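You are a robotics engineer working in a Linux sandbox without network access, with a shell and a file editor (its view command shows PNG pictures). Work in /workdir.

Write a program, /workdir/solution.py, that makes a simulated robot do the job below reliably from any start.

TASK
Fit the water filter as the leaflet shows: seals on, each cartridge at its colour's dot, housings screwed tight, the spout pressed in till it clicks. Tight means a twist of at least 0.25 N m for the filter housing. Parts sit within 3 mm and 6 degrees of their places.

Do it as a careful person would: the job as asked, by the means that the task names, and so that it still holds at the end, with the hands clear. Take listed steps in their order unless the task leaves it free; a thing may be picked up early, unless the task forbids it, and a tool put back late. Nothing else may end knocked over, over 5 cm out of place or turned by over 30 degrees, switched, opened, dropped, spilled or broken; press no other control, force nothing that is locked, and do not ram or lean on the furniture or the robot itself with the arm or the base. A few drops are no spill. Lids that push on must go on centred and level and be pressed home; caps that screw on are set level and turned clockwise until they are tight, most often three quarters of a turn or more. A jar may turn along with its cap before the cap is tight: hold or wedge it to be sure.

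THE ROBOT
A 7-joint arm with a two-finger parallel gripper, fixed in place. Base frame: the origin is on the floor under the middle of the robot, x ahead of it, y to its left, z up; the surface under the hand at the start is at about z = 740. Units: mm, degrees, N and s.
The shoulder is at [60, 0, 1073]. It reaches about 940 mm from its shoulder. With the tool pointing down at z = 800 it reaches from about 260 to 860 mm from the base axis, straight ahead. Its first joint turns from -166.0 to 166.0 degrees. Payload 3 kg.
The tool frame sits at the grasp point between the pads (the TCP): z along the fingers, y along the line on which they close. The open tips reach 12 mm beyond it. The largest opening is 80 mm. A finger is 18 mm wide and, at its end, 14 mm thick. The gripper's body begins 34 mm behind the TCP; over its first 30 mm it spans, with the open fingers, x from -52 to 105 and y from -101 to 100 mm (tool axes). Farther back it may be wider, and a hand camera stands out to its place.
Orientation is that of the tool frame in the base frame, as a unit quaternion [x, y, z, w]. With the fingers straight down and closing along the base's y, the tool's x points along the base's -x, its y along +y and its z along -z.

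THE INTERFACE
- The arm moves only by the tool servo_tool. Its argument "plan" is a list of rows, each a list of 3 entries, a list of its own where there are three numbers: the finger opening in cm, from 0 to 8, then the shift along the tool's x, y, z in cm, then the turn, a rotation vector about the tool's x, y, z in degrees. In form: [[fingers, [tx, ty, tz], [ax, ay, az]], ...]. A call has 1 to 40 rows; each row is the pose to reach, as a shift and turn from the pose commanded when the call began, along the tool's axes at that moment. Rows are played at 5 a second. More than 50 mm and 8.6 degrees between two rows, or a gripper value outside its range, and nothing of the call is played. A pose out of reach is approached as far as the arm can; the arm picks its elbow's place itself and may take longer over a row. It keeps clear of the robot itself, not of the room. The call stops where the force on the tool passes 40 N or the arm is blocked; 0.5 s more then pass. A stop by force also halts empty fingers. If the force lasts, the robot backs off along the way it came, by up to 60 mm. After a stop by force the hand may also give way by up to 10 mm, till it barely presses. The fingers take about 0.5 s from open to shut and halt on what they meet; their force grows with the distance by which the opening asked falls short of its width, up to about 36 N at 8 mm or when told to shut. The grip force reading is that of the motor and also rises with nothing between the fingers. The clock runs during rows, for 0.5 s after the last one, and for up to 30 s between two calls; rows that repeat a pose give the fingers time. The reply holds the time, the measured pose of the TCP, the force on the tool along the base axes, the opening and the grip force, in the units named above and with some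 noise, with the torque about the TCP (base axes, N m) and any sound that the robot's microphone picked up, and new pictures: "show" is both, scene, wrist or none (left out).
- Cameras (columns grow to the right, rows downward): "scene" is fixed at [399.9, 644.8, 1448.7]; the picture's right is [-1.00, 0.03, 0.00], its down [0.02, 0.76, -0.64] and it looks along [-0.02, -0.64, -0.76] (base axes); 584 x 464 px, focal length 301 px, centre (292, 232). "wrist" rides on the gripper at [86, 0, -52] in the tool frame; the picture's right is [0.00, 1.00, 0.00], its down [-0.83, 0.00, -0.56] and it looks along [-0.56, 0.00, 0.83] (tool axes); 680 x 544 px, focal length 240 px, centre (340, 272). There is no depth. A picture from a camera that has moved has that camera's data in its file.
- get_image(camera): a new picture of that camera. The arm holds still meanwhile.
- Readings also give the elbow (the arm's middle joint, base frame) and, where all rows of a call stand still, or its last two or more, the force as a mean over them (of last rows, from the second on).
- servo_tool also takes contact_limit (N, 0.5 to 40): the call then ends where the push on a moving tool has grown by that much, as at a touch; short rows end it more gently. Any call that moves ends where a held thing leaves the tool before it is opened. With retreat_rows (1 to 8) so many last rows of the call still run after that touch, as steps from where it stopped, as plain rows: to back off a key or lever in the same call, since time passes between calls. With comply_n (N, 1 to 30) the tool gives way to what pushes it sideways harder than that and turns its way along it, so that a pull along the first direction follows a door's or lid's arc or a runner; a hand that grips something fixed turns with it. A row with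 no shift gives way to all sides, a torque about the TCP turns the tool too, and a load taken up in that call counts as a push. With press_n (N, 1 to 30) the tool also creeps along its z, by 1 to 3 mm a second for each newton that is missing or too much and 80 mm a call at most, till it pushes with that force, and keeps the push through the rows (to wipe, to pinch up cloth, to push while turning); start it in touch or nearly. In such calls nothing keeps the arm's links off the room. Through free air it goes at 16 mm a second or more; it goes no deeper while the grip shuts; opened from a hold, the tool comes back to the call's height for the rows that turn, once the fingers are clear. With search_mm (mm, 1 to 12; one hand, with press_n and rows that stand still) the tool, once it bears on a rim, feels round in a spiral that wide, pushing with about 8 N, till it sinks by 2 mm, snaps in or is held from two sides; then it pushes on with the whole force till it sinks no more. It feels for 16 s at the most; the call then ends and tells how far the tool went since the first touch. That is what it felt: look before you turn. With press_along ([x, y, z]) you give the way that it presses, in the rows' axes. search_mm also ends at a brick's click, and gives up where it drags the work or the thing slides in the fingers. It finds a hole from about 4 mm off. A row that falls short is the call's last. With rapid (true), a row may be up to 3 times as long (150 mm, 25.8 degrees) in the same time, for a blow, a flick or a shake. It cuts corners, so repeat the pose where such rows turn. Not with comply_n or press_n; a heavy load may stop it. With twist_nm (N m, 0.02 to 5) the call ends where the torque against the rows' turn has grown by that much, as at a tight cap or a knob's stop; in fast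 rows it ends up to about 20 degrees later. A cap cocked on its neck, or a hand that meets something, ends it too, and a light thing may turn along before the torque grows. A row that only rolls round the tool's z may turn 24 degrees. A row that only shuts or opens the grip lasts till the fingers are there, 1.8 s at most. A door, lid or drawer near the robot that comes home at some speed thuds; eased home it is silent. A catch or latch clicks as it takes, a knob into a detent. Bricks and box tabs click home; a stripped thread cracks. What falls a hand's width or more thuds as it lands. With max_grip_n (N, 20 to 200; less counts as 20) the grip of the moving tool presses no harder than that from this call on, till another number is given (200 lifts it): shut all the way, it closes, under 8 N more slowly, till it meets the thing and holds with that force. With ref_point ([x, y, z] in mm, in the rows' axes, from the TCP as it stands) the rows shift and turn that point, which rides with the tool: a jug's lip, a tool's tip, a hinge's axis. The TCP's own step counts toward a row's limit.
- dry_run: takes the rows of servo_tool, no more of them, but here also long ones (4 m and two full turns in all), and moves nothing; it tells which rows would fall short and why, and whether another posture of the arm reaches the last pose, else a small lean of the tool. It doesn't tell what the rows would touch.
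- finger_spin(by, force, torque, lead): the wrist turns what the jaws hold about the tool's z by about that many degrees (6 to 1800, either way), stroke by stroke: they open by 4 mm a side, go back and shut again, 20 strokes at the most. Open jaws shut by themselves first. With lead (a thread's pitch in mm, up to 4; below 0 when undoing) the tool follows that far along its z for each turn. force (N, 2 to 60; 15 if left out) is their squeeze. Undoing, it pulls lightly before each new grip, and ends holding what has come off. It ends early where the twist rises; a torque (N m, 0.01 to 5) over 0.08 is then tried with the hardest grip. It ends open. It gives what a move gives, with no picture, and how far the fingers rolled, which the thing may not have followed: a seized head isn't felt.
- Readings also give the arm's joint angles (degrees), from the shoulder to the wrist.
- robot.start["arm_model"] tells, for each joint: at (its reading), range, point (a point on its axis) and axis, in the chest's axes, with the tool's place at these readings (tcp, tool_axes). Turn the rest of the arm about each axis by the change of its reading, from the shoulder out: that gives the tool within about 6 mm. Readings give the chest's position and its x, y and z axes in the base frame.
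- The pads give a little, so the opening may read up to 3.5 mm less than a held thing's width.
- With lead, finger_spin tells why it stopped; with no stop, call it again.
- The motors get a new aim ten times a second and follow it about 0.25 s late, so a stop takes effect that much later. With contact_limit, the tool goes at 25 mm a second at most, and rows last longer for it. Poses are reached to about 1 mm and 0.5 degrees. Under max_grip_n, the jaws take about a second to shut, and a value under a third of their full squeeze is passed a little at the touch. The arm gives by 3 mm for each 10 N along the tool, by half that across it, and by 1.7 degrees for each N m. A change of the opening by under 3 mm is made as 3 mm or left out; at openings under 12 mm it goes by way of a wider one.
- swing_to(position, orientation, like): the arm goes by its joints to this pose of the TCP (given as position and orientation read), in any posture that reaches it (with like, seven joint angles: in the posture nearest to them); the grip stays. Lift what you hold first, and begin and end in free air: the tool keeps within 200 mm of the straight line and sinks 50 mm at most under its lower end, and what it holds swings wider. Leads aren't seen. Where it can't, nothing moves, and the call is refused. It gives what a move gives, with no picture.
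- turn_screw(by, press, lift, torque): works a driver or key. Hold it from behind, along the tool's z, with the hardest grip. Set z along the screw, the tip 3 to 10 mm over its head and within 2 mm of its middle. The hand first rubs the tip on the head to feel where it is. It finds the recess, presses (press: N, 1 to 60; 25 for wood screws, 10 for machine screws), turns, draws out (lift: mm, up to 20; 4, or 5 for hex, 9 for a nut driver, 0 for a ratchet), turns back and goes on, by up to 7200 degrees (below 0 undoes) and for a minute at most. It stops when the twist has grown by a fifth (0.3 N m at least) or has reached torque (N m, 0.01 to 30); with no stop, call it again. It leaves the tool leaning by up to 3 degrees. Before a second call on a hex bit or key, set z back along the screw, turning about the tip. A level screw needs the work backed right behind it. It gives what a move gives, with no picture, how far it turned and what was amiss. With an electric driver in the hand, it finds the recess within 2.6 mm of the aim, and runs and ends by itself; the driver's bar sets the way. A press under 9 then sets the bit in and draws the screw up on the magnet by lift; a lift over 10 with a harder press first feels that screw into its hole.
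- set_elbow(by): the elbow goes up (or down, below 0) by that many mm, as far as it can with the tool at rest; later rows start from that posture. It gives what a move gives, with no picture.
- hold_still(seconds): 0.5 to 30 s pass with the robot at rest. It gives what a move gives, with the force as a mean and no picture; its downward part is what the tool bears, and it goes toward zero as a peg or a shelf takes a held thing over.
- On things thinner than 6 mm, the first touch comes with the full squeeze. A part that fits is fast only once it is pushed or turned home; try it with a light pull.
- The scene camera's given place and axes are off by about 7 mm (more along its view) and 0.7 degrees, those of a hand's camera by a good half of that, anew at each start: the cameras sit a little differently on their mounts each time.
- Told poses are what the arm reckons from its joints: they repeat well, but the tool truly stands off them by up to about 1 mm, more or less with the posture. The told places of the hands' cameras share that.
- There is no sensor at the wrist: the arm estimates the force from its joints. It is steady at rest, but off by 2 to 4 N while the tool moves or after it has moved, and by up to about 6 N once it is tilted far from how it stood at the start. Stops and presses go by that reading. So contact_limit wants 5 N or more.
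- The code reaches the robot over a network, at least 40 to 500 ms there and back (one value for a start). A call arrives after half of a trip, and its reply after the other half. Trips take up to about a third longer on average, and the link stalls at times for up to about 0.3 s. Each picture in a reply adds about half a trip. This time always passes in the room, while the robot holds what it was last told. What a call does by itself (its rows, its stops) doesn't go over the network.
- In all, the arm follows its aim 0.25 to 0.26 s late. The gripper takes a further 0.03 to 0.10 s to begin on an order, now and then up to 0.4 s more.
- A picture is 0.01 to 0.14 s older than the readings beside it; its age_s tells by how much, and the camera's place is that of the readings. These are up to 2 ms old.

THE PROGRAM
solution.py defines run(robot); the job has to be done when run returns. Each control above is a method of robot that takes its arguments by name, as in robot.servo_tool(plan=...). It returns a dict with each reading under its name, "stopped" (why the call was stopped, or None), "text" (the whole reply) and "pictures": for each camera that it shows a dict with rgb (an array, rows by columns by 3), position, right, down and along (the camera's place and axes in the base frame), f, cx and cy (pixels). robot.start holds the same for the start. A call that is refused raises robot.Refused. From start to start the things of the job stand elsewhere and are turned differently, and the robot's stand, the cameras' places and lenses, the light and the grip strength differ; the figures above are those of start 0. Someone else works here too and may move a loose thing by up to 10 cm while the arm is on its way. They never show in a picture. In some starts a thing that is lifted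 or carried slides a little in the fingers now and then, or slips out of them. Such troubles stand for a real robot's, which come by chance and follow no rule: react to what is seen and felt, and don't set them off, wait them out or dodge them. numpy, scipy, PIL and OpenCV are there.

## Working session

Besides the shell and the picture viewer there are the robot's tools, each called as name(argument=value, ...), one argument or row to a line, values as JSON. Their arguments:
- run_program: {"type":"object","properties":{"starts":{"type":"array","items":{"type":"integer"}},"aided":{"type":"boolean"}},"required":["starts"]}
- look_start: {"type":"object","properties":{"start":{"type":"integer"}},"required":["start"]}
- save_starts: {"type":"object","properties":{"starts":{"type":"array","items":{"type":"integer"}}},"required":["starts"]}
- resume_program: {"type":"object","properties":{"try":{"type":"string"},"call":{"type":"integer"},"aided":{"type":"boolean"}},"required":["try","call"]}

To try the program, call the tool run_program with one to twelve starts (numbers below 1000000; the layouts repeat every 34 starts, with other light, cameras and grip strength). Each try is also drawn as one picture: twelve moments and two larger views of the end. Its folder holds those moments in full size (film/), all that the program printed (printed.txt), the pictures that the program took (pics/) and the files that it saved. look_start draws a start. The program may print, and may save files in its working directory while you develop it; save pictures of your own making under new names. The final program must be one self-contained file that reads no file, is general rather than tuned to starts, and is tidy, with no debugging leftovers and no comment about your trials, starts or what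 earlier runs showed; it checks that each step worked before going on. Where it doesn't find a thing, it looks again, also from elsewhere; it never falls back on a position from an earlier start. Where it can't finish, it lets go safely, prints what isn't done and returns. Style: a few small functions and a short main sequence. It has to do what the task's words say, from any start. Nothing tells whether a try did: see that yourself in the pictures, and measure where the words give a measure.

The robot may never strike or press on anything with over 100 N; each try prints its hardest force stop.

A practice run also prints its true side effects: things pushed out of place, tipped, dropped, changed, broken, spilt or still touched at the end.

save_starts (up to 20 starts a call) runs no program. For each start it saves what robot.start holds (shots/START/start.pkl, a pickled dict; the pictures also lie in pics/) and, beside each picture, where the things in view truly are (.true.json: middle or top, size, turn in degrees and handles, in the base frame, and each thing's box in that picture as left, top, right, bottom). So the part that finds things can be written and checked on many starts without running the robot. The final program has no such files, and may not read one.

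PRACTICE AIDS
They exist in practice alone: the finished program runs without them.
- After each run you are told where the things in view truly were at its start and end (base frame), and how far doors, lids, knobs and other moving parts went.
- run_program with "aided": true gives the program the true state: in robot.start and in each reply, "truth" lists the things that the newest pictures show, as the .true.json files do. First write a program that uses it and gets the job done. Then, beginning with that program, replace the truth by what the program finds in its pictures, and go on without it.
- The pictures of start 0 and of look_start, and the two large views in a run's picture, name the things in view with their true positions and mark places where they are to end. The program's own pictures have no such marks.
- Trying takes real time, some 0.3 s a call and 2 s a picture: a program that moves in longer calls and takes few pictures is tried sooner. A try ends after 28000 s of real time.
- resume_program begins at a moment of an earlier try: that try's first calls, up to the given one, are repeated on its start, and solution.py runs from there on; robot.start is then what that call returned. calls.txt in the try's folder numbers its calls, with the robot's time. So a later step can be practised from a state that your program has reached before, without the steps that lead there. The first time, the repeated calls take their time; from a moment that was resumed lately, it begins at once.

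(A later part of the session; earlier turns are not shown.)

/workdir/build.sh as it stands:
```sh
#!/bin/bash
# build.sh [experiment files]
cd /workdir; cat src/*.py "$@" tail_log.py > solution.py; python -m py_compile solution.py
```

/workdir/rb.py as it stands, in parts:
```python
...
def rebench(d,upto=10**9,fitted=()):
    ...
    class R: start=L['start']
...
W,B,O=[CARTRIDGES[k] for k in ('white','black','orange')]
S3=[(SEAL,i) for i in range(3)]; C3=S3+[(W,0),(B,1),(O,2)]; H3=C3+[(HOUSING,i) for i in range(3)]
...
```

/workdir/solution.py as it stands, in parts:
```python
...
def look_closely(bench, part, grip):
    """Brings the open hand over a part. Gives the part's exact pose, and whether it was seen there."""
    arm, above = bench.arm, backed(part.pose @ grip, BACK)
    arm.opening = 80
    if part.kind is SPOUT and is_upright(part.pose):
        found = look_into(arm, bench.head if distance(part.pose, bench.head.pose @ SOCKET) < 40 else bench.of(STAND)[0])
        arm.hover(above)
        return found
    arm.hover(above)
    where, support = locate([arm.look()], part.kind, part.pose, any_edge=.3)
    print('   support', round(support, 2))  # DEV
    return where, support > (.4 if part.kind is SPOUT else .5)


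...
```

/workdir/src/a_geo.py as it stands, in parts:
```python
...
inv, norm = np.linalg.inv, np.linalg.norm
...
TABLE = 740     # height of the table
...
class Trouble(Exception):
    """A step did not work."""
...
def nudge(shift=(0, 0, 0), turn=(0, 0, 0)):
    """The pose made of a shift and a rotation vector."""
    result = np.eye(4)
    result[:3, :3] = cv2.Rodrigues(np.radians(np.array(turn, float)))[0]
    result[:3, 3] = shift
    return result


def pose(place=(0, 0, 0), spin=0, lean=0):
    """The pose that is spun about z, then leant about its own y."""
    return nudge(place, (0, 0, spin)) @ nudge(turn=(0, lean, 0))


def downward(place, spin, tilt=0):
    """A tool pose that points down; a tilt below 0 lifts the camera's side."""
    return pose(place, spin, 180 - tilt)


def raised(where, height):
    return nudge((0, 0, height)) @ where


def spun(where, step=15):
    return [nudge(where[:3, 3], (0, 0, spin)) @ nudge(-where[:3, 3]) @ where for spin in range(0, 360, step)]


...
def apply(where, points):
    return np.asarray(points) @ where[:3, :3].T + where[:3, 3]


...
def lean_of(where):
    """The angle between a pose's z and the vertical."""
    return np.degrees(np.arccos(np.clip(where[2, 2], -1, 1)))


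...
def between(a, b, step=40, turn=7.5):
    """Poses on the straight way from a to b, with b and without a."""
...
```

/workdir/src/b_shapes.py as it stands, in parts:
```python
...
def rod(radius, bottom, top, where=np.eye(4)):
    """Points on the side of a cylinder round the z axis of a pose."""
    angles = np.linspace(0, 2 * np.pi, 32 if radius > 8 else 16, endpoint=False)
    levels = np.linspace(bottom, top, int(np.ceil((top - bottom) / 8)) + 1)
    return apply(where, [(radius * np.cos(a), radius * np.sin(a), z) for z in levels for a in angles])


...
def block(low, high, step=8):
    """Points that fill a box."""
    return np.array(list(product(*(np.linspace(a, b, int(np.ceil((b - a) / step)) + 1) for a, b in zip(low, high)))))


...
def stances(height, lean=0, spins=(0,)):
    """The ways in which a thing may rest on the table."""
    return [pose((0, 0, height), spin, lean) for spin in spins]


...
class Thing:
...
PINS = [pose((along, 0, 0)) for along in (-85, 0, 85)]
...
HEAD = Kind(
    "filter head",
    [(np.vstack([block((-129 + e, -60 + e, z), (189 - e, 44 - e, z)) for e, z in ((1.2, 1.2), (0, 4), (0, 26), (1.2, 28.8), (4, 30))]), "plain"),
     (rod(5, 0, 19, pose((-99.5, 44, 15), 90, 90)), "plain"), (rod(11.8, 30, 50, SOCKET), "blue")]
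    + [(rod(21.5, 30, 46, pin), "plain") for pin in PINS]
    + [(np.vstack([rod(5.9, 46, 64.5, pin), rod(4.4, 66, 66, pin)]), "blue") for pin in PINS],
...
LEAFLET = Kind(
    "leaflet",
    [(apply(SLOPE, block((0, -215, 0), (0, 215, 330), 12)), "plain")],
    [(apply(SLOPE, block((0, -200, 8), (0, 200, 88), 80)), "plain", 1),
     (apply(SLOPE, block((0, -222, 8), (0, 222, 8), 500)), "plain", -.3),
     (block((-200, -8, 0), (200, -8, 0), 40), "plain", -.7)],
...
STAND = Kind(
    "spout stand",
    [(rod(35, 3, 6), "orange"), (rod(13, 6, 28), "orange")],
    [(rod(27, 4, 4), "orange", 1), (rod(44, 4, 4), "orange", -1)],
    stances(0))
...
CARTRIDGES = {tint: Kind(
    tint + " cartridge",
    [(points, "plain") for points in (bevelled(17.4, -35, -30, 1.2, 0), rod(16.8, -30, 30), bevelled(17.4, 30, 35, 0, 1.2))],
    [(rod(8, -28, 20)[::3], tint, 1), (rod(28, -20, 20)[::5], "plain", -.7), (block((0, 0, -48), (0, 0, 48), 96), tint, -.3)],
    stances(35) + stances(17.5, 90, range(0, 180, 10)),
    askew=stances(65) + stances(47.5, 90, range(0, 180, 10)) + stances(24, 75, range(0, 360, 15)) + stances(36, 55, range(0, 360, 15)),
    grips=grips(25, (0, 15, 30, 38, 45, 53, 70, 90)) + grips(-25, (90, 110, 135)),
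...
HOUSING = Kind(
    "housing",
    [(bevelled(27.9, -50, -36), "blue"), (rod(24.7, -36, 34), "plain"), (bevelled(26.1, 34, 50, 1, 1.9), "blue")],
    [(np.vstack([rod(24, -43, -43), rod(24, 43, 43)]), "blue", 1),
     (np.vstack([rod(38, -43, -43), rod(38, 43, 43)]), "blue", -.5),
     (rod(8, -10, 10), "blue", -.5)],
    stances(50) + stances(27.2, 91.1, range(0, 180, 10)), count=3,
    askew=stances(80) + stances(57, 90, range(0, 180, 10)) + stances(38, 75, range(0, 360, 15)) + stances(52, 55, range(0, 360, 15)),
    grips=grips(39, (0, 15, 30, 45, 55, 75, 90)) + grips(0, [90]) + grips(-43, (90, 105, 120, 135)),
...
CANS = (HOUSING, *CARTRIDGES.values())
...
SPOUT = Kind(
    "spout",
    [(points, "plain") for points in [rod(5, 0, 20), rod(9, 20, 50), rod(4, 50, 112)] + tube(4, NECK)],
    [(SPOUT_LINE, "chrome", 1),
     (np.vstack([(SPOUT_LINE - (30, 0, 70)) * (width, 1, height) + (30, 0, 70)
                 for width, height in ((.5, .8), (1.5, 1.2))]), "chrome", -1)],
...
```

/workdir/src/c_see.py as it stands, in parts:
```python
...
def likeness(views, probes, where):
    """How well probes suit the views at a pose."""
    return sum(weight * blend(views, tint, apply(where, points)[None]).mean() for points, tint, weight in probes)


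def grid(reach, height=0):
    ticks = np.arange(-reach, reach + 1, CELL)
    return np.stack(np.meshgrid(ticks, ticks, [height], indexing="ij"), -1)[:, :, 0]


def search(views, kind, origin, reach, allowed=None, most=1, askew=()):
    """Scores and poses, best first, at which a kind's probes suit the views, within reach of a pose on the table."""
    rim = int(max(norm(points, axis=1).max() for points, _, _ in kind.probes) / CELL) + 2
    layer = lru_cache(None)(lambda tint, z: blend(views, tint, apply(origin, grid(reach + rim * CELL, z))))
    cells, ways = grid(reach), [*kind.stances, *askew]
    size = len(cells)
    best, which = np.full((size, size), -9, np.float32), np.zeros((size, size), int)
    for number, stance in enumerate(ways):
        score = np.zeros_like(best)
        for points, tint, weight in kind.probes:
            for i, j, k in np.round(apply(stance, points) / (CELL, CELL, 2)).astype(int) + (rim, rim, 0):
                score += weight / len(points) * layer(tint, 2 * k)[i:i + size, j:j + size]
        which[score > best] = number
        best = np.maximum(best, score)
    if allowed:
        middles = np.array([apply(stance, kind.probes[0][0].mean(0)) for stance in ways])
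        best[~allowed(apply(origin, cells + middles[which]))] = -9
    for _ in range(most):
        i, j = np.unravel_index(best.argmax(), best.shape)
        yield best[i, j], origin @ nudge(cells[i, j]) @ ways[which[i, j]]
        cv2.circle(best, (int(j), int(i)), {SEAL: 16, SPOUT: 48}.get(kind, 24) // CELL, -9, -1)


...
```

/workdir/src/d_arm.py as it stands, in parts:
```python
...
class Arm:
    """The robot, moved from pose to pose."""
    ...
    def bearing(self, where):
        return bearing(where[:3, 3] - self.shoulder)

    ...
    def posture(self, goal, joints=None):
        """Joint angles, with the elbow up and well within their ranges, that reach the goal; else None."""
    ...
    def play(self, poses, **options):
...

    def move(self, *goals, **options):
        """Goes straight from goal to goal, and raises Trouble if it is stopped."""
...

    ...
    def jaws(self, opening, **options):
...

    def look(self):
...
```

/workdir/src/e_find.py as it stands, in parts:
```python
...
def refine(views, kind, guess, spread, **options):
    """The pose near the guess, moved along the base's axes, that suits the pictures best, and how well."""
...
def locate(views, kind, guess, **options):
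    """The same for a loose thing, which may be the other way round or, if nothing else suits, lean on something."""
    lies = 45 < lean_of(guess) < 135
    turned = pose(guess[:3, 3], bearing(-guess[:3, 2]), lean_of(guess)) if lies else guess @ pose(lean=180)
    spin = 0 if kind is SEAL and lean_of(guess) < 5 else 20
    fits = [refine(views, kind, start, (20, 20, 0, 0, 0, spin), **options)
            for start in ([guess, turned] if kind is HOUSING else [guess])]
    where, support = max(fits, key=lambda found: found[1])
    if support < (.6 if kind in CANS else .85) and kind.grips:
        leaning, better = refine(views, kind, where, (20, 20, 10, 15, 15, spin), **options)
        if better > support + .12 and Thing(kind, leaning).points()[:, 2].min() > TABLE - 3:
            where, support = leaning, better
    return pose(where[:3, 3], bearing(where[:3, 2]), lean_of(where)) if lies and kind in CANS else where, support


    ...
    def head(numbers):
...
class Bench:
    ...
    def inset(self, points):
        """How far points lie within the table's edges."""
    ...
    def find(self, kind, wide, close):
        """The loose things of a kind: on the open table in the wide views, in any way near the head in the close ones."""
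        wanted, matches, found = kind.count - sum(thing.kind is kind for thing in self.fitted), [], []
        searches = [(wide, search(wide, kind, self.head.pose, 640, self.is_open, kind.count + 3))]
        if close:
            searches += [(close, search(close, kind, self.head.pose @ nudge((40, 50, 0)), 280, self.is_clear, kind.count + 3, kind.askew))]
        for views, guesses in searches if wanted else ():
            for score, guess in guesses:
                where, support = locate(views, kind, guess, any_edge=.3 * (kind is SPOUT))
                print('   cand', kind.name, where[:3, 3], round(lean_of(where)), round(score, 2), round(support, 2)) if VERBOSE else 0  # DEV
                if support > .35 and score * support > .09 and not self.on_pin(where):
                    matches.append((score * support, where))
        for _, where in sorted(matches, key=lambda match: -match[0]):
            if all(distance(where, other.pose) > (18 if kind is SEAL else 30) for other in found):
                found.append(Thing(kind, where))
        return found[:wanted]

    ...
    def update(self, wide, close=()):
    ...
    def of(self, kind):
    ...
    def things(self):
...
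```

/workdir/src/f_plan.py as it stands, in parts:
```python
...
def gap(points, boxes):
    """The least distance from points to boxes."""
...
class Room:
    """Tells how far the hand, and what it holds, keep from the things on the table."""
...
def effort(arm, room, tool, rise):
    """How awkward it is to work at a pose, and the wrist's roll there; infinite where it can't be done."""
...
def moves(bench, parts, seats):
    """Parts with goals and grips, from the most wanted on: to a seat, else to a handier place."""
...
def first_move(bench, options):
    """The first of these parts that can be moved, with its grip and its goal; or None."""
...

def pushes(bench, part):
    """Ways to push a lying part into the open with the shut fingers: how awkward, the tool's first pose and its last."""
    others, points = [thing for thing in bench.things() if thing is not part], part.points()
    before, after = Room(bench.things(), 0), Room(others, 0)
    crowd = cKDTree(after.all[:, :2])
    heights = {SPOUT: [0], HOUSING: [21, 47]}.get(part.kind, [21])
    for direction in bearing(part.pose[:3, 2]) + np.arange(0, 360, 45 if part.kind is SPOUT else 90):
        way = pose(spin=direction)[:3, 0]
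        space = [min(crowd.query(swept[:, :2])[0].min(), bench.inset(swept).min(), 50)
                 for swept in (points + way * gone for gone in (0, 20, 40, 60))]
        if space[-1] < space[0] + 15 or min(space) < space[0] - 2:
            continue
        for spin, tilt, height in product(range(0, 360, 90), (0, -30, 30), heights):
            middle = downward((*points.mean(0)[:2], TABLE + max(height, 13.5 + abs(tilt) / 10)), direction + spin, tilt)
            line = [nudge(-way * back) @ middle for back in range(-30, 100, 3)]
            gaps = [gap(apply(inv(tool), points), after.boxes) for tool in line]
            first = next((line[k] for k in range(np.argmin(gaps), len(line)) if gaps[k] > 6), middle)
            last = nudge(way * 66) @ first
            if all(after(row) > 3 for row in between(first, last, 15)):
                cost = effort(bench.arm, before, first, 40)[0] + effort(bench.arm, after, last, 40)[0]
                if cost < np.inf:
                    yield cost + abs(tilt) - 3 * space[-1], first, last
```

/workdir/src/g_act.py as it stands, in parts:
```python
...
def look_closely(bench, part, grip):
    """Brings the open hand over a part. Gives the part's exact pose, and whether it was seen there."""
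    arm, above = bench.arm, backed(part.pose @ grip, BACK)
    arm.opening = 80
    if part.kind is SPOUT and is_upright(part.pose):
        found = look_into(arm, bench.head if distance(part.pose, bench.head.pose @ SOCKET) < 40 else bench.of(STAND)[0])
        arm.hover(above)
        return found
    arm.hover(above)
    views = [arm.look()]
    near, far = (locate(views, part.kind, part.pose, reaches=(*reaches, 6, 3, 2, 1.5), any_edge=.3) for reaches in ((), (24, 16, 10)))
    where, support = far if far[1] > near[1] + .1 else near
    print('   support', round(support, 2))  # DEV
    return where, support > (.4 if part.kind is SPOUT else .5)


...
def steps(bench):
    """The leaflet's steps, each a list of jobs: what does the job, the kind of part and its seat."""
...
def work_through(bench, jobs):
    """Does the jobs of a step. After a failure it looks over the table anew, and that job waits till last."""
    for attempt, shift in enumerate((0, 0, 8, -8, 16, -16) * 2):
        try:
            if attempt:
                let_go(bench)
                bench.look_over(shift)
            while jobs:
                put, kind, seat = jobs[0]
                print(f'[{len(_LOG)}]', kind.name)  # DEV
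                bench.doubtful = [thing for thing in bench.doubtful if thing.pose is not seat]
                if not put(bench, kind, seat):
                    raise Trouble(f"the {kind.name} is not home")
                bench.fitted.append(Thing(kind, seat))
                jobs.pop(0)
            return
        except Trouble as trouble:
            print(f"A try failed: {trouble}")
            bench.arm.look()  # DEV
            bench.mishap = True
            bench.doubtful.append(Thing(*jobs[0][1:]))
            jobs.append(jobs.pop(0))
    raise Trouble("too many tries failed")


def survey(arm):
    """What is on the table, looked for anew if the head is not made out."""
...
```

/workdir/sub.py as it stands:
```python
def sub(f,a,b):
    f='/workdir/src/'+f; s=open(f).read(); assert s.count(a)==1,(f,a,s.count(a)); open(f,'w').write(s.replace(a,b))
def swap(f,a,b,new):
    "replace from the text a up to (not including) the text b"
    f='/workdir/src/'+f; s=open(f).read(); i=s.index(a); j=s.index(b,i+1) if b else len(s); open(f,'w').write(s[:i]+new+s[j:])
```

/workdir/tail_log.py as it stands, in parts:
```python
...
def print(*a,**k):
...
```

```bash
cd /workdir && export OMP_NUM_THREADS=1 OPENBLAS_NUM_THREADS=1; python - <<'E'
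from sub import *
sub('b_shapes.py','''    [(rod(8, -28, 20)[::3], tint, 1), (rod(28, -20, 20)[::5], "plain", -.7), (block((0, 0, -48), (0, 0, 48), 96), tint, -.3)],
''','''    [(rod(8, -28, 20)[::3], tint, 1), (block((0, 0, -48), (0, 0, 48), 96), tint, -.3)]
    + [(rod(28, -20, 20)[::5], beside, -.35) for beside in (tint, "plain")],
''')
sub('e_find.py','''where, support = locate(views, kind, guess, any_edge=.3 * (kind is SPOUT))''','''faint = kind is SPOUT or views is close and kind in CARTRIDGES.values()
                where, support = locate(views, kind, guess, any_edge=.3 * faint)''')
s=open('src/f_plan.py').read(); i=s.index('def pushes(')
open('src/f_plan.py','w').write(s[:i]+'''def pokes(arm, part, direction):
    """Poses, the most upright first, in which the shut fingers reach down into a lying part."""
    leans = [(0, 0, 0)] + [tilt * pose(spin=direction + side)[:3, 0] for tilt in (30, 45) for side in range(0, 360, 45)]
    heights, shifts = {SPOUT: ([1.5], [0, -40, 40]), HOUSING: ([8, 34], [0])}.get(part.kind, ([8], [0]))
    for lean, spin, height, shift in product(leans, range(0, 360, 90), heights, shifts):
        attitude = nudge(turn=lean) @ downward((0, 0, 0), direction + spin)
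        spot = part.points().mean(0) + shift * part.pose[:3, 2] - 12 * attitude[:3, 2]
        spot[2] = TABLE + height - apply(attitude, block((-9, -14, 12), (9, 14, 12), 30))[:, 2].min()
        if arm.posture(nudge(spot) @ attitude) is not None:
            yield nudge(spot) @ attitude


def pushes(bench, part):
    """Ways to push a lying part into the open with the shut fingers: how awkward, the tool's first pose and its last."""
    others, points = [thing for thing in bench.things() if thing is not part], part.points()
    before, after = Room(bench.things(), 0), Room(others, 0)
    crowd = cKDTree(after.all[:, :2])
    for direction in bearing(part.pose[:3, 2]) + np.arange(0, 360, 45 if part.kind is SPOUT else 90):
        way = pose(spin=direction)[:3, 0]
        space = [min(crowd.query(swept[:, :2])[0].min(), bench.inset(swept).min(), 50)
                 for swept in (points + way * gone for gone in (0, 20, 40, 60))]
        if space[-1] < space[0] + 15 or min(space) < space[0] - 2:
            continue
        for poke in pokes(bench.arm, part, direction):
            line = [nudge(-way * back) @ poke for back in range(-30, 100, 3)]
            gaps = [gap(apply(inv(tool), points), after.boxes) for tool in line]
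            first = next((line[k] for k in range(np.argmin(gaps), len(line)) if gaps[k] > 6), poke)
            last = nudge(way * 66) @ first
            if all(after(row) > 3 for row in between(first, last, 15)):
                cost = effort(bench.arm, before, first, 40)[0] + effort(bench.arm, after, last, 40)[0]
                if cost < np.inf:
                    yield cost + 1.5 * (180 - lean_of(first)) - 3 * space[-1], first, last


''')
E
cat > t70.py <<'E'
from rb import *
b=rebench('runs/029_start120',fitted=H3); p=b.of(SPOUT)[0]; t=time.time()
for c,f,l in sorted(pushes(b,p),key=lambda w:w[0])[:5]: print(round(c),f[:3,3],l[:3,3],f[:3,2],f[:3,1])
print(time.time()-t)
b=rebench('runs/029_start115',fitted=S3+[(B,1)]); p=b.of(O)[0]; print(p.pose[:3,3],lean_of(p.pose))
print(first_move(b,moves(b,[p],spun(raised(b.head.pose@PINS[2],81))))[2][:3,3])
E
time python t70.py
```

```text
   spout in spout stand 0.57 0.76 T[ 70.8 -15.3 -68.6] tilt 94/1 yaw -100.1
   spout in filter head 0.31 0.95 T[204.7 -73.5 -92.3] tilt 94/0 yaw 158.0
   loose [('sea', -34, 124, 0, 0), ('spo', 170, 121, 0, 0), ('spo', 171, 146, 12, 93)]
2.4455244541168213
   spout in spout stand 0.81 0.0 T[ 1.5 -0.5  0.4] tilt 1/1 yaw 1.6
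   spout in filter head 0.19 0.95 T[118.  -50.1 -23.3] tilt 1/0 yaw 169.0
   loose [('sea', -87, 103, 0, 0), ('spo', 148, 110, 0, 0), ('hou', 338, 40, 50, 0), ('hou', 496, -37, 50, 0), ('hou', 28, -199, 50, 0), ('whi', -374, 69, 18, 90), ('spo', 148, 110, 7, 1)]Traceback (most recent call last):
  File "/workdir/t70.py", line 5, in <module>
    b=rebench('runs/029_start115',fitted=S3+[(B,1)]); p=b.of(O)[0]; print(p.pose[:3,3],lean_of(p.pose))
                                                        ~~~~~~~^^^
IndexError: list index out of range

real	0m20.321s
user	0m20.738s
sys	0m0.769s
```

```bash
cd /workdir && export OMP_NUM_THREADS=1 OPENBLAS_NUM_THREADS=1; cat > t70.py <<'E'
from rb import *
b=rebench('runs/029_start120',fitted=H3); part=b.of(SPOUT)[0]; bench=b
others, points = [thing for thing in bench.things() if thing is not part], part.points()
before, after = Room(bench.things(), 0), Room(others, 0); direction=bearing(part.pose[:3,2])+315; way = pose(spin=direction)[:3, 0]
print(apply(inv(b.leaflet.pose),points).round()[::150])
for poke in pokes(bench.arm, part, direction):
    line = [nudge(-way * back) @ poke for back in range(-30, 100, 3)]
    gaps = [gap(apply(inv(tool), points), after.boxes) for tool in line]
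    first = next((line[k] for k in range(np.argmin(gaps), len(line)) if gaps[k] > 6), poke)
    last = nudge(way * 66) @ first
    cl=[round(after(r)) for r in between(first,last,15)]
    if min(cl[:2])>0: print(first[:3,3].round(),first[:3,2].round(1),first[:3,1].round(1),cl,round(before(first)))
b=rebench('runs/029_start115',fitted=S3+[(B,1)]); b.find.__globals__['VERBOSE']=True; b.find(O,b.wide,b.close)
print([round(likeness(b.close,[p],nudge((677,262,805))),2) for p in O.probes])
E
time python t70.py
```

```text
   spout in spout stand 0.57 0.76 T[ 70.8 -15.3 -68.6] tilt 94/1 yaw -100.1
   spout in filter head 0.31 0.95 T[204.7 -73.5 -92.3] tilt 94/0 yaw 158.0
   loose [('sea', -34, 124, 0, 0), ('spo', 170, 121, 0, 0), ('spo', 171, 146, 12, 93)]
[[179. -31.  12.]
 [210. -13.   1.]
 [241.  22.   3.]
 [267.  66.   8.]
 [256.  93.   4.]
 [218.  80.   3.]]
[ 849. -133.  756.] [ 0.7 -0.  -0.7] [-0. -1.  0.] [3, 7, 8, 8, 8] 0
   spout in spout stand 0.81 0.0 T[ 1.5 -0.5  0.4] tilt 1/1 yaw 1.6
   spout in filter head 0.19 0.95 T[118.  -50.1 -23.3] tilt 1/0 yaw 169.0
   loose [('sea', -87, 103, 0, 0), ('spo', 148, 110, 0, 0), ('hou', 338, 40, 50, 0), ('hou', 496, -37, 50, 0), ('hou', 28, -199, 50, 0), ('whi', -374, 69, 18, 90), ('spo', 148, 110, 7, 1)]
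   cand orange cartridge [733.3  136.84 757.5 ] 90 0.37 0.16
   cand orange cartridge [694.06 266.28 757.5 ] 90 0.3 0.07
   cand orange cartridge [739.32 155.46 757.5 ] 90 0.27 0.17
   cand orange cartridge [751.71 126.38 757.5 ] 90 0.22 0.15
   cand orange cartridge [743.79 163.96 764.  ] 75 0.45 0.16
   cand orange cartridge [688.26 258.76 787.5 ] 90 0.37 0.16
   cand orange cartridge [762.6  145.01 757.5 ] 90 0.32 0.13
   cand orange cartridge [726.9  143.27 764.  ] 75 0.3 0.08
[np.float32(0.99), np.float32(-0.3), np.float32(-0.14), np.float32(-0.3)]
real	0m21.530s
user	0m22.053s
sys	0m0.897s
```

```bash
cd /workdir && export OMP_NUM_THREADS=1 OPENBLAS_NUM_THREADS=1; python - <<'E'
from sub import *
sub('c_see.py','allowed=None, most=1, askew=()):','allowed=None, most=1, ways=None):')
sub('c_see.py','cells, ways = grid(reach), [*kind.stances, *askew]','cells, ways = grid(reach), ways or kind.stances')
sub('e_find.py','''        if close:
            searches += [(close, search(close, kind, self.head.pose @ nudge((40, 50, 0)), 280, self.is_clear, kind.count + 3, kind.askew))]
''','''        fallen = [[*kind.stances, *kind.askew]] + [[raised(kind.stances[0], 30)]] * (kind in CANS)
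        for ways in fallen if close else ():
            searches += [(close, search(close, kind, self.head.pose @ nudge((40, 50, 0)), 280, self.is_clear, kind.count + 3, ways))]
''')
sub('b_shapes.py','askew=stances(65) + ','askew=')
sub('b_shapes.py','askew=stances(80) + ','askew=')
sub('f_plan.py','for tilt in (30, 45) for side','for tilt in (15, 30, 45) for side')
sub('f_plan.py','[0, -40, 40]','[0, -30, 30, -55]')
sub('f_plan.py','product(leans, range(0, 360, 90), heights, shifts)','product(leans, range(0, 360, 45), heights, shifts)')
E
time python t70.py
```

```text
   spout in spout stand 0.57 0.76 T[ 70.8 -15.3 -68.6] tilt 94/1 yaw -100.1
   spout in filter head 0.31 0.95 T[204.7 -73.5 -92.3] tilt 94/0 yaw 158.0
   loose [('sea', -34, 124, 0, 0), ('spo', 170, 121, 0, 0), ('spo', 171, 146, 12, 93)]
[[179. -31.  12.]
 [210. -13.   1.]
 [241.  22.   3.]
 [267.  66.   8.]
 [256.  93.   4.]
 [218.  80.   3.]]
[ 849. -133.  756.] [ 0.7 -0.  -0.7] [-0. -1.  0.] [3, 7, 8, 8, 8] 0
   spout in spout stand 0.81 0.0 T[ 1.5 -0.5  0.4] tilt 1/1 yaw 1.6
   spout in filter head 0.19 0.95 T[118.  -50.1 -23.3] tilt 1/0 yaw 169.0
   loose [('sea', -87, 103, 0, 0), ('spo', 148, 110, 0, 0), ('hou', 338, 40, 50, 0), ('hou', 496, -37, 50, 0), ('hou', 28, -199, 50, 0), ('whi', -374, 69, 18, 90), ('spo', 148, 110, 7, 1)]
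   cand orange cartridge [733.3  136.84 757.5 ] 90 0.37 0.16
   cand orange cartridge [694.06 266.28 757.5 ] 90 0.3 0.07
   cand orange cartridge [739.32 155.46 757.5 ] 90 0.27 0.17
   cand orange cartridge [751.71 126.38 757.5 ] 90 0.22 0.15
   cand orange cartridge [743.79 163.96 764.  ] 75 0.45 0.16
   cand orange cartridge [688.26 258.76 787.5 ] 90 0.37 0.16
   cand orange cartridge [762.6  145.01 757.5 ] 90 0.32 0.13
   cand orange cartridge [726.9  143.27 764.  ] 75 0.3 0.08
   cand orange cartridge [687.72 260.71 805.  ] 0 0.32 0.16
   cand orange cartridge [664.64 259.28 805.  ] 0 0.15 0.17
   cand orange cartridge [739.8  187.68 805.  ] 0 0.11 0.07
   cand orange cartridge [669.9  283.35 805.  ] 0 0.1 0.18
[np.float32(0.99), np.float32(-0.3), np.float32(-0.14), np.float32(-0.3)]
real	0m34.392s
user	0m34.958s
sys	0m0.951s
```

```bash
cd /workdir && export OMP_NUM_THREADS=1 OPENBLAS_NUM_THREADS=1; python - <<'E'
from sub import *
sub('e_find.py','''    fits = [refine(views, kind, start, (20, 20, 0, 0, 0, spin), **options)
            for start in ([guess, turned] if kind is HOUSING else [guess])]
    where, support = max(fits, key=lambda found: found[1])
''','''    where, support = guess, -1
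    for reaches, lead in ((), 0), ((20, 14, 9), .1):
        for start in [guess, turned] if kind is HOUSING else [guess]:
            flat, better = refine(views, kind, start, (20, 20, 0, 0, 0, spin), reaches=(*reaches, 6, 3, 2, 1.5), **options)
            if better > support + lead:
                where, support = flat, better
''')
sub('g_act.py','''    views = [arm.look()]
    near, far = (locate(views, part.kind, part.pose, reaches=(*reaches, 6, 3, 2, 1.5), any_edge=.3) for reaches in ((), (24, 16, 10)))
    where, support = far if far[1] > near[1] + .1 else near
''','''    where, support = locate([arm.look()], part.kind, part.pose, any_edge=.3)
''')
E
cat > t70.py <<'E'
from rb import *
b=rebench('runs/029_start120',fitted=H3); part=b.of(SPOUT)[0]; bench=b
others, points = [thing for thing in bench.things() if thing is not part], part.points()
after = Room(others, 0); direction=bearing(part.pose[:3,2])+315; way = pose(spin=direction)[:3, 0]
print(points.mean(0))
rooms={t.kind.name:Room([t],0) for t in others if t.kind in (LEAFLET,STAND,HEAD)}; R=[]
for poke in pokes(bench.arm, part, direction):
    line = [nudge(-way * back) @ poke for back in range(-30, 100, 3)]
    gaps = [gap(apply(inv(tool), points), after.boxes) for tool in line]
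    first = next((line[k] for k in range(np.argmin(gaps), len(line)) if gaps[k] > 6), poke)
    g={k[:5]:round(r(first),1) for k,r in rooms.items()}
    R.append((min(g.values()),str((first[:3,3].round(),first[:3,2].round(1),first[:3,1].round(1),g)).replace('array','').replace('np.float64','')))
for r in sorted(R,reverse=True)[:8]: print(r[1])
b=rebench('runs/029_start115',fitted=S3+[(B,1)]); print(b.of(O)[0].pose[:3,3])
E
time python t70.py
```

```text
   spout in spout stand 0.57 0.76 T[ 70.8 -15.3 -68.6] tilt 94/1 yaw -100.1
   spout in filter head 0.31 0.95 T[204.7 -73.5 -92.3] tilt 94/0 yaw 158.0
   loose [('sea', -34, 124, 0, 0), ('spo', 170, 121, 0, 0), ('spo', 171, 146, 12, 93)]
[ 857.67 -133.28  746.93]
(([877., -92., 757.]), ([ 0.3, -0. , -1. ]), ([-1. ,  0. , -0.3]), {'filte': (23.2), 'leafl': (0.0), 'spout': (0.0)})
(([877., -92., 757.]), ([ 0.3, -0. , -1. ]), ([ 1. , -0. ,  0.3]), {'filte': (23.2), 'leafl': (0.0), 'spout': (0.0)})
(([876., -88., 760.]), ([ 0.3, -0.4, -0.9]), ([ 0.1,  0.9, -0.4]), {'filte': (2.1), 'leafl': (0.0), 'spout': (0.0)})
(([876., -79., 760.]), ([ 0.3, -0.4, -0.9]), ([0.9, 0. , 0.4]), {'filte': (2.1), 'leafl': (0.0), 'spout': (0.0)})
(([876., -79., 760.]), ([ 0.3, -0.4, -0.9]), ([-0.9, -0. , -0.4]), {'filte': (2.1), 'leafl': (0.0), 'spout': (0.0)})
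(([874., -77., 760.]), ([ 0.5, -0. , -0.9]), ([ 0.6, -0.7,  0.4]), {'filte': (2.1), 'leafl': (0.0), 'spout': (2.1)})
(([856., -96., 757.]), ([ 0.2,  0.2, -1. ]), ([-1. ,  0. , -0.2]), {'filte': (25.6), 'leafl': (0.0), 'spout': (5.1)})
(([856., -96., 757.]), ([ 0.2,  0.2, -1. ]), ([ 1. , -0. ,  0.2]), {'filte': (25.6), 'leafl': (0.0), 'spout': (5.1)})
   spout in spout stand 0.81 0.0 T[ 1.5 -0.5  0.4] tilt 1/1 yaw 1.6
   spout in filter head 0.19 0.95 T[118.  -50.1 -23.3] tilt 1/0 yaw 169.0
   loose [('sea', -87, 103, 0, 0), ('spo', 148, 110, 0, 0), ('hou', 338, 40, 50, 0), ('hou', 496, -37, 50, 0), ('hou', 28, -199, 50, 0), ('whi', -374, 69, 18, 90), ('ora', 28, 39, 65, 0), ('spo', 148, 110, 7, 1)]
[676.08 261.76 805.  ]
real	0m38.366s
user	0m38.817s
sys	0m0.745s
```

```bash
cd /workdir && cat > x_topple.py <<'E'

# dev only: lets go of the spout, tilted, just after the lift
_take = take
_DROP = dict(n=0)
def take(bench, part, grip):
    ok = _take(bench, part, grip)
    if not ok or _DROP['n']: return ok
    arm = bench.arm; rng = np.random.default_rng(int(abs(bench.head.pose[0, 3] * 1000)))
    way = pose(spin=rng.uniform(-110, 110) + bearing(bench.head.pose[:3, 1]))[:3, 0]; foot = (arm.tool @ bench.held.pose)[:3, 3]
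    arm.move(nudge(foot + way * 12, np.cross((0, 0, 1), way) * 22) @ nudge(-foot) @ arm.tool)
    arm.jaws(60); bench.held = None; arm.play([arm.tool] * 8); _DROP['n'] += 1
    print('   DROPPED', [(tuple(int(x) for x in apply(inv(bench.head.pose), t['centre'])), t['tilt']) for t in arm.reply['truth'] if t['name'].endswith('spout')])
    raise Trouble('dropped')
def experiment(robot):
    arm = Arm(robot); bench = survey(arm)
    _STATE.update(head=bench.head.pose, mount=arm.mount)
    try:
        bench.doubtful += [Thing(*job[1:]) for job in steps(bench)[2]]
        work_through(bench, steps(bench)[3])
        print('all done')
    except Trouble as t: print('FAILED', t)
E
sed -i 's/(0, 0, 8, -8, 16, -16) \* 2/ATTEMPTS/' src/g_act.py && sed -i 's/^CELL = 4 .*/&\nATTEMPTS = (0, 0, 8, -8, 16, -16) * 2    # by how much the views of the table are shifted in each try at a step/' src/a_geo.py && echo "ATTEMPTS = (0, 0, 8, -8, 16)" > x_few.py && ./build.sh x_few.py x_topple.py
```

```text
(no output)
```

run_program(
  starts=[9,10,11,12,14,15,16,19,20,21],
  aided=true,
)

```text
start 9: the program ran to its end; ended at 685 s after 279 calls; force stops 0; side effects: none; picture: runs/030_start9/film.png
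truly, at the start (base frame, mm): black seal middle [738.0, 476.0, 754.0], turned -96.0 degrees; white cartridge middle [436.0, 483.0, 775.0], turned -35.0 degrees; black seal middle [729.0, 396.0, 754.0], turned -96.0 degrees; black cartridge middle [659.0, 505.0, 775.0], turned 21.0 degrees; black seal middle [721.0, 317.0, 754.0], turned -96.0 degrees; orange cartridge middle [519.0, 362.0, 775.0], turned -170.0 degrees; filter housing middle [555.0, 69.0, 767.0], turned -171.0 degrees; filter housing middle [524.0, -74.0, 767.0], turned 154.0 degrees; filter housing middle [723.0, -26.0, 790.0], turned -70.0 degrees; spout middle [757.0, 97.0, 818.0], turned 11.0 degrees
truly, at the end (base frame, mm): black seal middle [738.0, 476.0, 754.0], turned -96.0 degrees; white cartridge middle [436.0, 483.0, 775.0], turned -35.0 degrees; black seal middle [729.0, 396.0, 754.0], turned -96.0 degrees; black cartridge middle [659.0, 505.0, 775.0], turned 21.0 degrees; black seal middle [721.0, 317.0, 754.0], turned -96.0 degrees; orange cartridge middle [519.0, 362.0, 775.0], turned -170.0 degrees; filter housing middle [555.0, 69.0, 767.0], turned -171.0 degrees; filter housing middle [524.0, -74.0, 767.0], turned 154.0 degrees; filter housing middle [723.0, -26.0, 790.0], turned -70.0 degrees; spout middle [610.0, 135.0, 841.0], turned -90.0 degrees; spout stand middle [751.0, 125.0, 754.0], turned -80.0 degrees; seal rest middle [729.0, 396.0, 746.0], turned -96.0 degrees; leaflet middle [944.0, 254.0, 873.0], turned -89.0 degrees
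A try failed: dropped
all done

start 10: the program ran to its end; ended at 554 s after 236 calls; force stops 0; side effects: none; picture: runs/030_start10/film.png
truly, at the start (base frame, mm): black seal middle [730.0, 307.0, 754.0], turned -80.0 degrees; white cartridge middle [637.0, 493.0, 775.0], turned -125.0 degrees; black seal middle [745.0, 228.0, 754.0], turned -80.0 degrees; black cartridge middle [702.0, 401.0, 775.0], turned 42.0 degrees; black seal middle [759.0, 150.0, 754.0], turned -80.0 degrees; orange cartridge middle [512.0, 414.0, 775.0], turned -48.0 degrees; filter housing middle [515.0, -66.0, 767.0], turned -24.0 degrees; filter housing middle [563.0, -202.0, 767.0], turned -156.0 degrees; filter housing middle [743.0, -127.0, 767.0], turned -39.0 degrees; spout middle [732.0, 10.0, 818.0], turned 6.0 degrees; spout stand middle [729.0, 40.0, 754.0], turned -84.0 degrees; seal rest middle [745.0, 228.0, 746.0], turned -80.0 degrees
truly, at the end (base frame, mm): black seal middle [730.0, 307.0, 754.0], turned -80.0 degrees; white cartridge middle [637.0, 493.0, 775.0], turned -125.0 degrees; black seal middle [745.0, 228.0, 754.0], turned -80.0 degrees; black cartridge middle [702.0, 401.0, 775.0], turned 42.0 degrees; black seal middle [759.0, 150.0, 754.0], turned -80.0 degrees; orange cartridge middle [512.0, 414.0, 775.0], turned -48.0 degrees; filter housing middle [515.0, -66.0, 767.0], turned -24.0 degrees; filter housing middle [563.0, -202.0, 767.0], turned -156.0 degrees; filter housing middle [743.0, -127.0, 767.0], turned -39.0 degrees; spout middle [610.0, 35.0, 841.0], turned -91.0 degrees; spout stand middle [721.0, 24.0, 754.0], turned -98.0 degrees; seal rest middle [745.0, 228.0, 746.0], turned -80.0 degrees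; leaflet middle [945.0, 203.0, 873.0], turned -85.0 degrees
A try failed: dropped
all done

start 11: the program ran to its end; ended at 543 s after 247 calls; force stops 0; side effects: none; picture: runs/030_start11/film.png
truly, at the start (base frame, mm): black seal middle [846.0, -197.0, 754.0], turned -128.0 degrees; white cartridge middle [833.0, 28.0, 775.0], turned 25.0 degrees; black seal middle [797.0, -260.0, 754.0], turned -128.0 degrees; black cartridge middle [848.0, -98.0, 775.0], turned -129.0 degrees; black seal middle [747.0, -323.0, 754.0], turned -128.0 degrees; orange cartridge middle [671.0, 19.0, 775.0], turned 52.0 degrees; filter housing middle [509.0, -252.0, 767.0], turned -121.0 degrees; filter housing middle [394.0, -408.0, 767.0], turned -84.0 degrees; filter housing middle [562.0, -477.0, 790.0], turned -118.0 degrees; spout middle [642.0, -419.0, 818.0], turned -47.0 degrees
truly, at the end (base frame, mm): black seal middle [846.0, -197.0, 754.0], turned -128.0 degrees; black seal middle [797.0, -260.0, 754.0], turned -128.0 degrees; black cartridge middle [848.0, -98.0, 775.0], turned -129.0 degrees; black seal middle [747.0, -323.0, 754.0], turned -128.0 degrees; filter housing middle [509.0, -252.0, 767.0], turned -121.0 degrees; filter housing middle [394.0, -408.0, 767.0], turned -84.0 degrees; filter housing middle [459.0, -576.0, 790.0], turned -92.0 degrees; spout middle [562.0, -300.0, 841.0], turned -135.0 degrees; spout stand middle [664.0, -398.0, 754.0], turned -137.0 degrees; seal rest middle [797.0, -260.0, 746.0], turned -128.0 degrees; leaflet middle [819.0, -480.0, 873.0], turned -138.0 degrees
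A try failed: dropped
all done

start 12: the program ran to its end; ended at 472 s after 202 calls; force stops 0; side effects: none; picture: runs/030_start12/film.png
truly, at the start (base frame, mm): black seal middle [760.0, 366.0, 754.0], turned -90.0 degrees; white cartridge middle [541.0, 451.0, 775.0], turned -14.0 degrees; black seal middle [760.0, 286.0, 754.0], turned -90.0 degrees; black cartridge middle [660.0, 387.0, 775.0], turned -112.0 degrees; black seal middle [761.0, 206.0, 754.0], turned -90.0 degrees; orange cartridge middle [468.0, 280.0, 775.0], turned -77.0 degrees; filter housing middle [461.0, 110.0, 767.0], turned -15.0 degrees; filter housing middle [584.0, -211.0, 767.0], turned 171.0 degrees; filter housing middle [707.0, -93.0, 767.0], turned 90.0 degrees; spout middle [723.0, 9.0, 818.0], turned -13.0 degrees
truly, at the end (base frame, mm): black seal middle [760.0, 366.0, 754.0], turned -90.0 degrees; white cartridge middle [541.0, 451.0, 775.0], turned -14.0 degrees; black seal middle [760.0, 286.0, 754.0], turned -90.0 degrees; black cartridge middle [660.0, 387.0, 775.0], turned -112.0 degrees; black seal middle [761.0, 206.0, 754.0], turned -90.0 degrees; orange cartridge middle [468.0, 280.0, 775.0], turned -77.0 degrees; filter housing middle [461.0, 110.0, 767.0], turned -15.0 degrees; filter housing middle [584.0, -211.0, 767.0], turned 171.0 degrees; filter housing middle [707.0, -93.0, 767.0], turned 90.0 degrees; spout middle [816.0, -62.0, 768.0], turned -164.0 degrees; spout stand middle [729.0, 38.0, 754.0], turned -103.0 degrees; leaflet middle [918.0, 37.0, 873.0], turned -87.0 degrees; seal rest middle [760.0, 286.0, 746.0], turned -90.0 degrees
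A try failed: dropped
A try failed: there is no way to take the spout
A try failed: there is no way to take the spout
A try failed: there is no way to take the spout
A try failed: there is no way to take the spout
FAILED too many tries failed

start 14: the program ran to its end; ended at 477 s after 220 calls; force stops 0; side effects: none; picture: runs/030_start14/film.png
truly, at the start (base frame, mm): black seal middle [816.0, 239.0, 754.0], turned -102.0 degrees; white cartridge middle [591.0, 458.0, 775.0], turned 31.0 degrees; black seal middle [799.0, 161.0, 754.0], turned -102.0 degrees; black cartridge middle [807.0, 360.0, 775.0], turned 54.0 degrees; black seal middle [782.0, 83.0, 754.0], turned -102.0 degrees; orange cartridge middle [633.0, 288.0, 775.0], turned 162.0 degrees; filter housing middle [570.0, 14.0, 767.0], turned -81.0 degrees; filter housing middle [597.0, -190.0, 767.0], turned 89.0 degrees; filter housing middle [745.0, -184.0, 767.0], turned 17.0 degrees; spout middle [772.0, -58.0, 818.0], turned 1.0 degrees
truly, at the end (base frame, mm): black seal middle [816.0, 239.0, 754.0], turned -102.0 degrees; white cartridge middle [591.0, 458.0, 775.0], turned 31.0 degrees; black seal middle [799.0, 161.0, 754.0], turned -102.0 degrees; black cartridge middle [807.0, 360.0, 775.0], turned 54.0 degrees; black seal middle [782.0, 83.0, 754.0], turned -102.0 degrees; orange cartridge middle [633.0, 288.0, 775.0], turned 162.0 degrees; filter housing middle [570.0, 14.0, 767.0], turned -81.0 degrees; filter housing middle [597.0, -190.0, 767.0], turned 89.0 degrees; filter housing middle [745.0, -184.0, 767.0], turned 17.0 degrees; spout middle [660.0, -15.0, 841.0], turned -90.0 degrees; spout stand middle [772.0, -27.0, 754.0],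 turned -89.0 degrees; seal rest middle [799.0, 161.0, 746.0], turned -102.0 degrees; leaflet middle [975.0, 102.0, 873.0], turned -92.0 degrees
A try failed: dropped
all done

start 15: the program ran to its end; ended at 546 s after 227 calls; force stops 0; side effects: none; picture: runs/030_start15/film.png
truly, at the start (base frame, mm): black seal middle [749.0, 150.0, 754.0], turned -101.0 degrees; white cartridge middle [494.0, 193.0, 775.0], turned 68.0 degrees; black seal middle [734.0, 72.0, 754.0], turned -101.0 degrees; black cartridge middle [608.0, 209.0, 775.0], turned -152.0 degrees; black seal middle [719.0, -7.0, 754.0], turned -101.0 degrees; orange cartridge middle [486.0, 132.0, 775.0], turned 89.0 degrees; filter housing middle [460.0, -337.0, 767.0], turned 7.0 degrees; filter housing middle [702.0, -451.0, 767.0], turned 110.0 degrees; filter housing middle [588.0, -357.0, 767.0], turned -180.0 degrees; spout middle [742.0, -219.0, 818.0], turned 1.0 degrees; seal rest middle [734.0, 72.0, 746.0], turned -101.0 degrees; spout stand middle [741.0, -189.0, 754.0], turned -89.0 degrees
truly, at the end (base frame, mm): black seal middle [749.0, 150.0, 754.0], turned -101.0 degrees; white cartridge middle [494.0, 193.0, 775.0], turned 68.0 degrees; black seal middle [734.0, 72.0, 754.0], turned -101.0 degrees; black cartridge middle [608.0, 209.0, 775.0], turned -152.0 degrees; black seal middle [719.0, -7.0, 754.0], turned -101.0 degrees; orange cartridge middle [486.0, 132.0, 775.0], turned 89.0 degrees; filter housing middle [460.0, -337.0, 767.0], turned 7.0 degrees; filter housing middle [702.0, -451.0, 767.0], turned 110.0 degrees; filter housing middle [588.0, -357.0, 767.0], turned -180.0 degrees; spout middle [610.0, -165.0, 841.0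], turned -91.0 degrees; spout stand middle [741.0, -188.0, 754.0], turned -88.0 degrees; seal rest middle [734.0, 72.0, 746.0], turned -101.0 degrees; leaflet middle [920.0, -14.0, 873.0], turned -87.0 degrees
A try failed: dropped
all done

start 16: the program ran to its end; ended at 528 s after 241 calls; force stops 0; side effects: none; picture: runs/030_start16/film.png
truly, at the start (base frame, mm): black seal middle [730.0, 261.0, 754.0], turned -94.0 degrees; white cartridge middle [736.0, 451.0, 775.0], turned -121.0 degrees; black seal middle [725.0, 181.0, 754.0], turned -94.0 degrees; black cartridge middle [740.0, 348.0, 775.0], turned -122.0 degrees; black seal middle [719.0, 102.0, 754.0], turned -94.0 degrees; orange cartridge middle [493.0, 193.0, 775.0], turned 145.0 degrees; filter housing middle [473.0, -165.0, 767.0], turned -95.0 degrees; filter housing middle [725.0, -350.0, 767.0], turned -172.0 degrees; filter housing middle [716.0, -248.0, 767.0], turned -180.0 degrees; spout middle [755.0, -123.0, 818.0], turned -3.0 degrees; seal rest middle [725.0, 181.0, 746.0], turned -94.0 degrees
truly, at the end (base frame, mm): black seal middle [728.0, 258.0, 754.0], turned -101.0 degrees; white cartridge middle [736.0, 451.0, 775.0], turned -121.0 degrees; black seal middle [724.0, 178.0, 754.0], turned -102.0 degrees; black cartridge middle [740.0, 348.0, 775.0], turned -122.0 degrees; black seal middle [714.0, 100.0, 754.0], turned -98.0 degrees; orange cartridge middle [493.0, 193.0, 775.0], turned 145.0 degrees; filter housing middle [473.0, -165.0, 767.0], turned -95.0 degrees; filter housing middle [725.0, -350.0, 767.0], turned -172.0 degrees; filter housing middle [716.0, -248.0, 767.0], turned -180.0 degrees; spout middle [610.0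, -65.0, 841.0], turned -91.0 degrees; spout stand middle [753.0, -95.0, 754.0], turned -92.0 degrees; leaflet middle [919.0, 15.0, 873.0], turned -91.0 degrees; seal rest middle [717.0, 180.0, 746.0], turned -97.0 degrees
A try failed: dropped
all done

start 19: the program ran to its end; ended at 564 s after 262 calls; force stops 0; side effects: none; picture: runs/030_start19/film.png
truly, at the start (base frame, mm): black seal middle [757.0, 312.0, 754.0], turned -92.0 degrees; white cartridge middle [547.0, 458.0, 775.0], turned 166.0 degrees; black seal middle [755.0, 232.0, 754.0], turned -92.0 degrees; black cartridge middle [631.0, 475.0, 775.0], turned -17.0 degrees; black seal middle [752.0, 152.0, 754.0], turned -92.0 degrees; orange cartridge middle [547.0, 264.0, 775.0], turned 54.0 degrees; filter housing middle [558.0, -80.0, 767.0], turned -139.0 degrees; filter housing middle [723.0, -199.0, 767.0], turned -166.0 degrees; filter housing middle [736.0, -109.0, 790.0], turned -92.0 degrees; spout middle [727.0, -2.0, 818.0], turned -18.0 degrees
truly, at the end (base frame, mm): black seal middle [757.0, 312.0, 754.0], turned -92.0 degrees; white cartridge middle [547.0, 458.0, 775.0], turned 166.0 degrees; black seal middle [755.0, 232.0, 754.0], turned -92.0 degrees; black cartridge middle [631.0, 475.0, 775.0], turned -17.0 degrees; black seal middle [752.0, 152.0, 754.0], turned -92.0 degrees; orange cartridge middle [547.0, 264.0, 775.0], turned 54.0 degrees; filter housing middle [558.0, -80.0, 767.0], turned -139.0 degrees; filter housing middle [723.0, -199.0, 767.0], turned -166.0 degrees; filter housing middle [427.0, -309.0, 790.0], turned -123.0 degrees; spout middle [610.0, 36.0, 841.0], turned -91.0 degrees; spout stand middle [734.0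, 26.0, 754.0], turned -107.0 degrees; seal rest middle [755.0, 232.0, 746.0], turned -92.0 degrees; leaflet middle [922.0, 162.0, 873.0], turned -91.0 degrees
A try failed: dropped
all done

start 20: the program ran to its end; ended at 692 s after 300 calls; force stops 0; side effects: none; picture: runs/030_start20/film.png
truly, at the start (base frame, mm): black seal middle [750.0, 306.0, 754.0], turned -97.0 degrees; white cartridge middle [468.0, 452.0, 775.0], turned 102.0 degrees; black seal middle [740.0, 226.0, 754.0], turned -97.0 degrees; black cartridge middle [560.0, 285.0, 775.0], turned -75.0 degrees; black seal middle [731.0, 147.0, 754.0], turned -97.0 degrees; orange cartridge middle [454.0, 258.0, 775.0], turned -87.0 degrees; filter housing middle [517.0, -53.0, 767.0], turned 2.0 degrees; filter housing middle [564.0, -211.0, 767.0], turned 102.0 degrees; filter housing middle [783.0, -92.0, 790.0], turned -127.0 degrees; spout middle [744.0, 9.0, 818.0], turned 9.0 degrees; seal rest middle [740.0, 226.0, 746.0], turned -97.0 degrees
truly, at the end (base frame, mm): black seal middle [750.0, 306.0, 754.0], turned -97.0 degrees; white cartridge middle [468.0, 452.0, 775.0], turned 102.0 degrees; black seal middle [740.0, 226.0, 754.0], turned -97.0 degrees; black cartridge middle [560.0, 285.0, 775.0], turned -75.0 degrees; black seal middle [731.0, 147.0, 754.0], turned -97.0 degrees; orange cartridge middle [454.0, 258.0, 775.0], turned -87.0 degrees; filter housing middle [517.0, -53.0, 767.0], turned 2.0 degrees; filter housing middle [564.0, -211.0, 767.0], turned 102.0 degrees; filter housing middle [405.0, -305.0, 790.0], turned -161.0 degrees; spout middle [610.0, 35.0, 841.0], turned -90.0 degrees; spout stand middle [740.0, 38.0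, 754.0], turned -80.0 degrees; seal rest middle [740.0, 226.0, 746.0], turned -97.0 degrees; leaflet middle [932.0, 204.0, 873.0], turned -87.0 degrees
A try failed: dropped
A try failed: the spout is not where it was
all done

start 21: the program ran to its end; ended at 543 s after 204 calls; force stops 0; side effects: none; picture: runs/030_start21/film.png
truly, at the start (base frame, mm): black seal middle [746.0, 294.0, 754.0], turned -90.0 degrees; white cartridge middle [542.0, 559.0, 775.0], turned 118.0 degrees; black seal middle [747.0, 214.0, 754.0], turned -90.0 degrees; black cartridge middle [642.0, 462.0, 775.0], turned -47.0 degrees; black seal middle [748.0, 134.0, 754.0], turned -90.0 degrees; orange cartridge middle [457.0, 250.0, 775.0], turned 118.0 degrees; filter housing middle [513.0, -101.0, 767.0], turned -6.0 degrees; filter housing middle [698.0, -181.0, 790.0], turned -79.0 degrees; filter housing middle [672.0, -81.0, 767.0], turned -120.0 degrees; spout middle [767.0, -1.0, 818.0], turned 3.0 degrees
truly, at the end (base frame, mm): black seal middle [746.0, 294.0, 754.0], turned -90.0 degrees; white cartridge middle [542.0, 559.0, 775.0], turned 118.0 degrees; black seal middle [747.0, 214.0, 754.0], turned -90.0 degrees; black cartridge middle [642.0, 462.0, 775.0], turned -47.0 degrees; black seal middle [748.0, 134.0, 754.0], turned -90.0 degrees; orange cartridge middle [457.0, 250.0, 775.0], turned 118.0 degrees; filter housing middle [513.0, -101.0, 767.0], turned -6.0 degrees; filter housing middle [698.0, -181.0, 790.0], turned -79.0 degrees; filter housing middle [659.0, -74.0, 767.0], turned 156.0 degrees; spout middle [734.0, -70.0, 749.0], turned -135.0 degrees; spout stand middle [766.0, 29.0, 754.0], turned -88.0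 degrees; seal rest middle [747.0, 214.0, 746.0], turned -90.0 degrees; leaflet middle [924.0, 236.0, 873.0], turned -91.0 degrees
A try failed: dropped
A try failed: there is no way to take the spout
A try failed: there is no way to take the spout
A try failed: there is no way to take the spout
A try failed: there is no way to take the spout
FAILED too many tries failed
```

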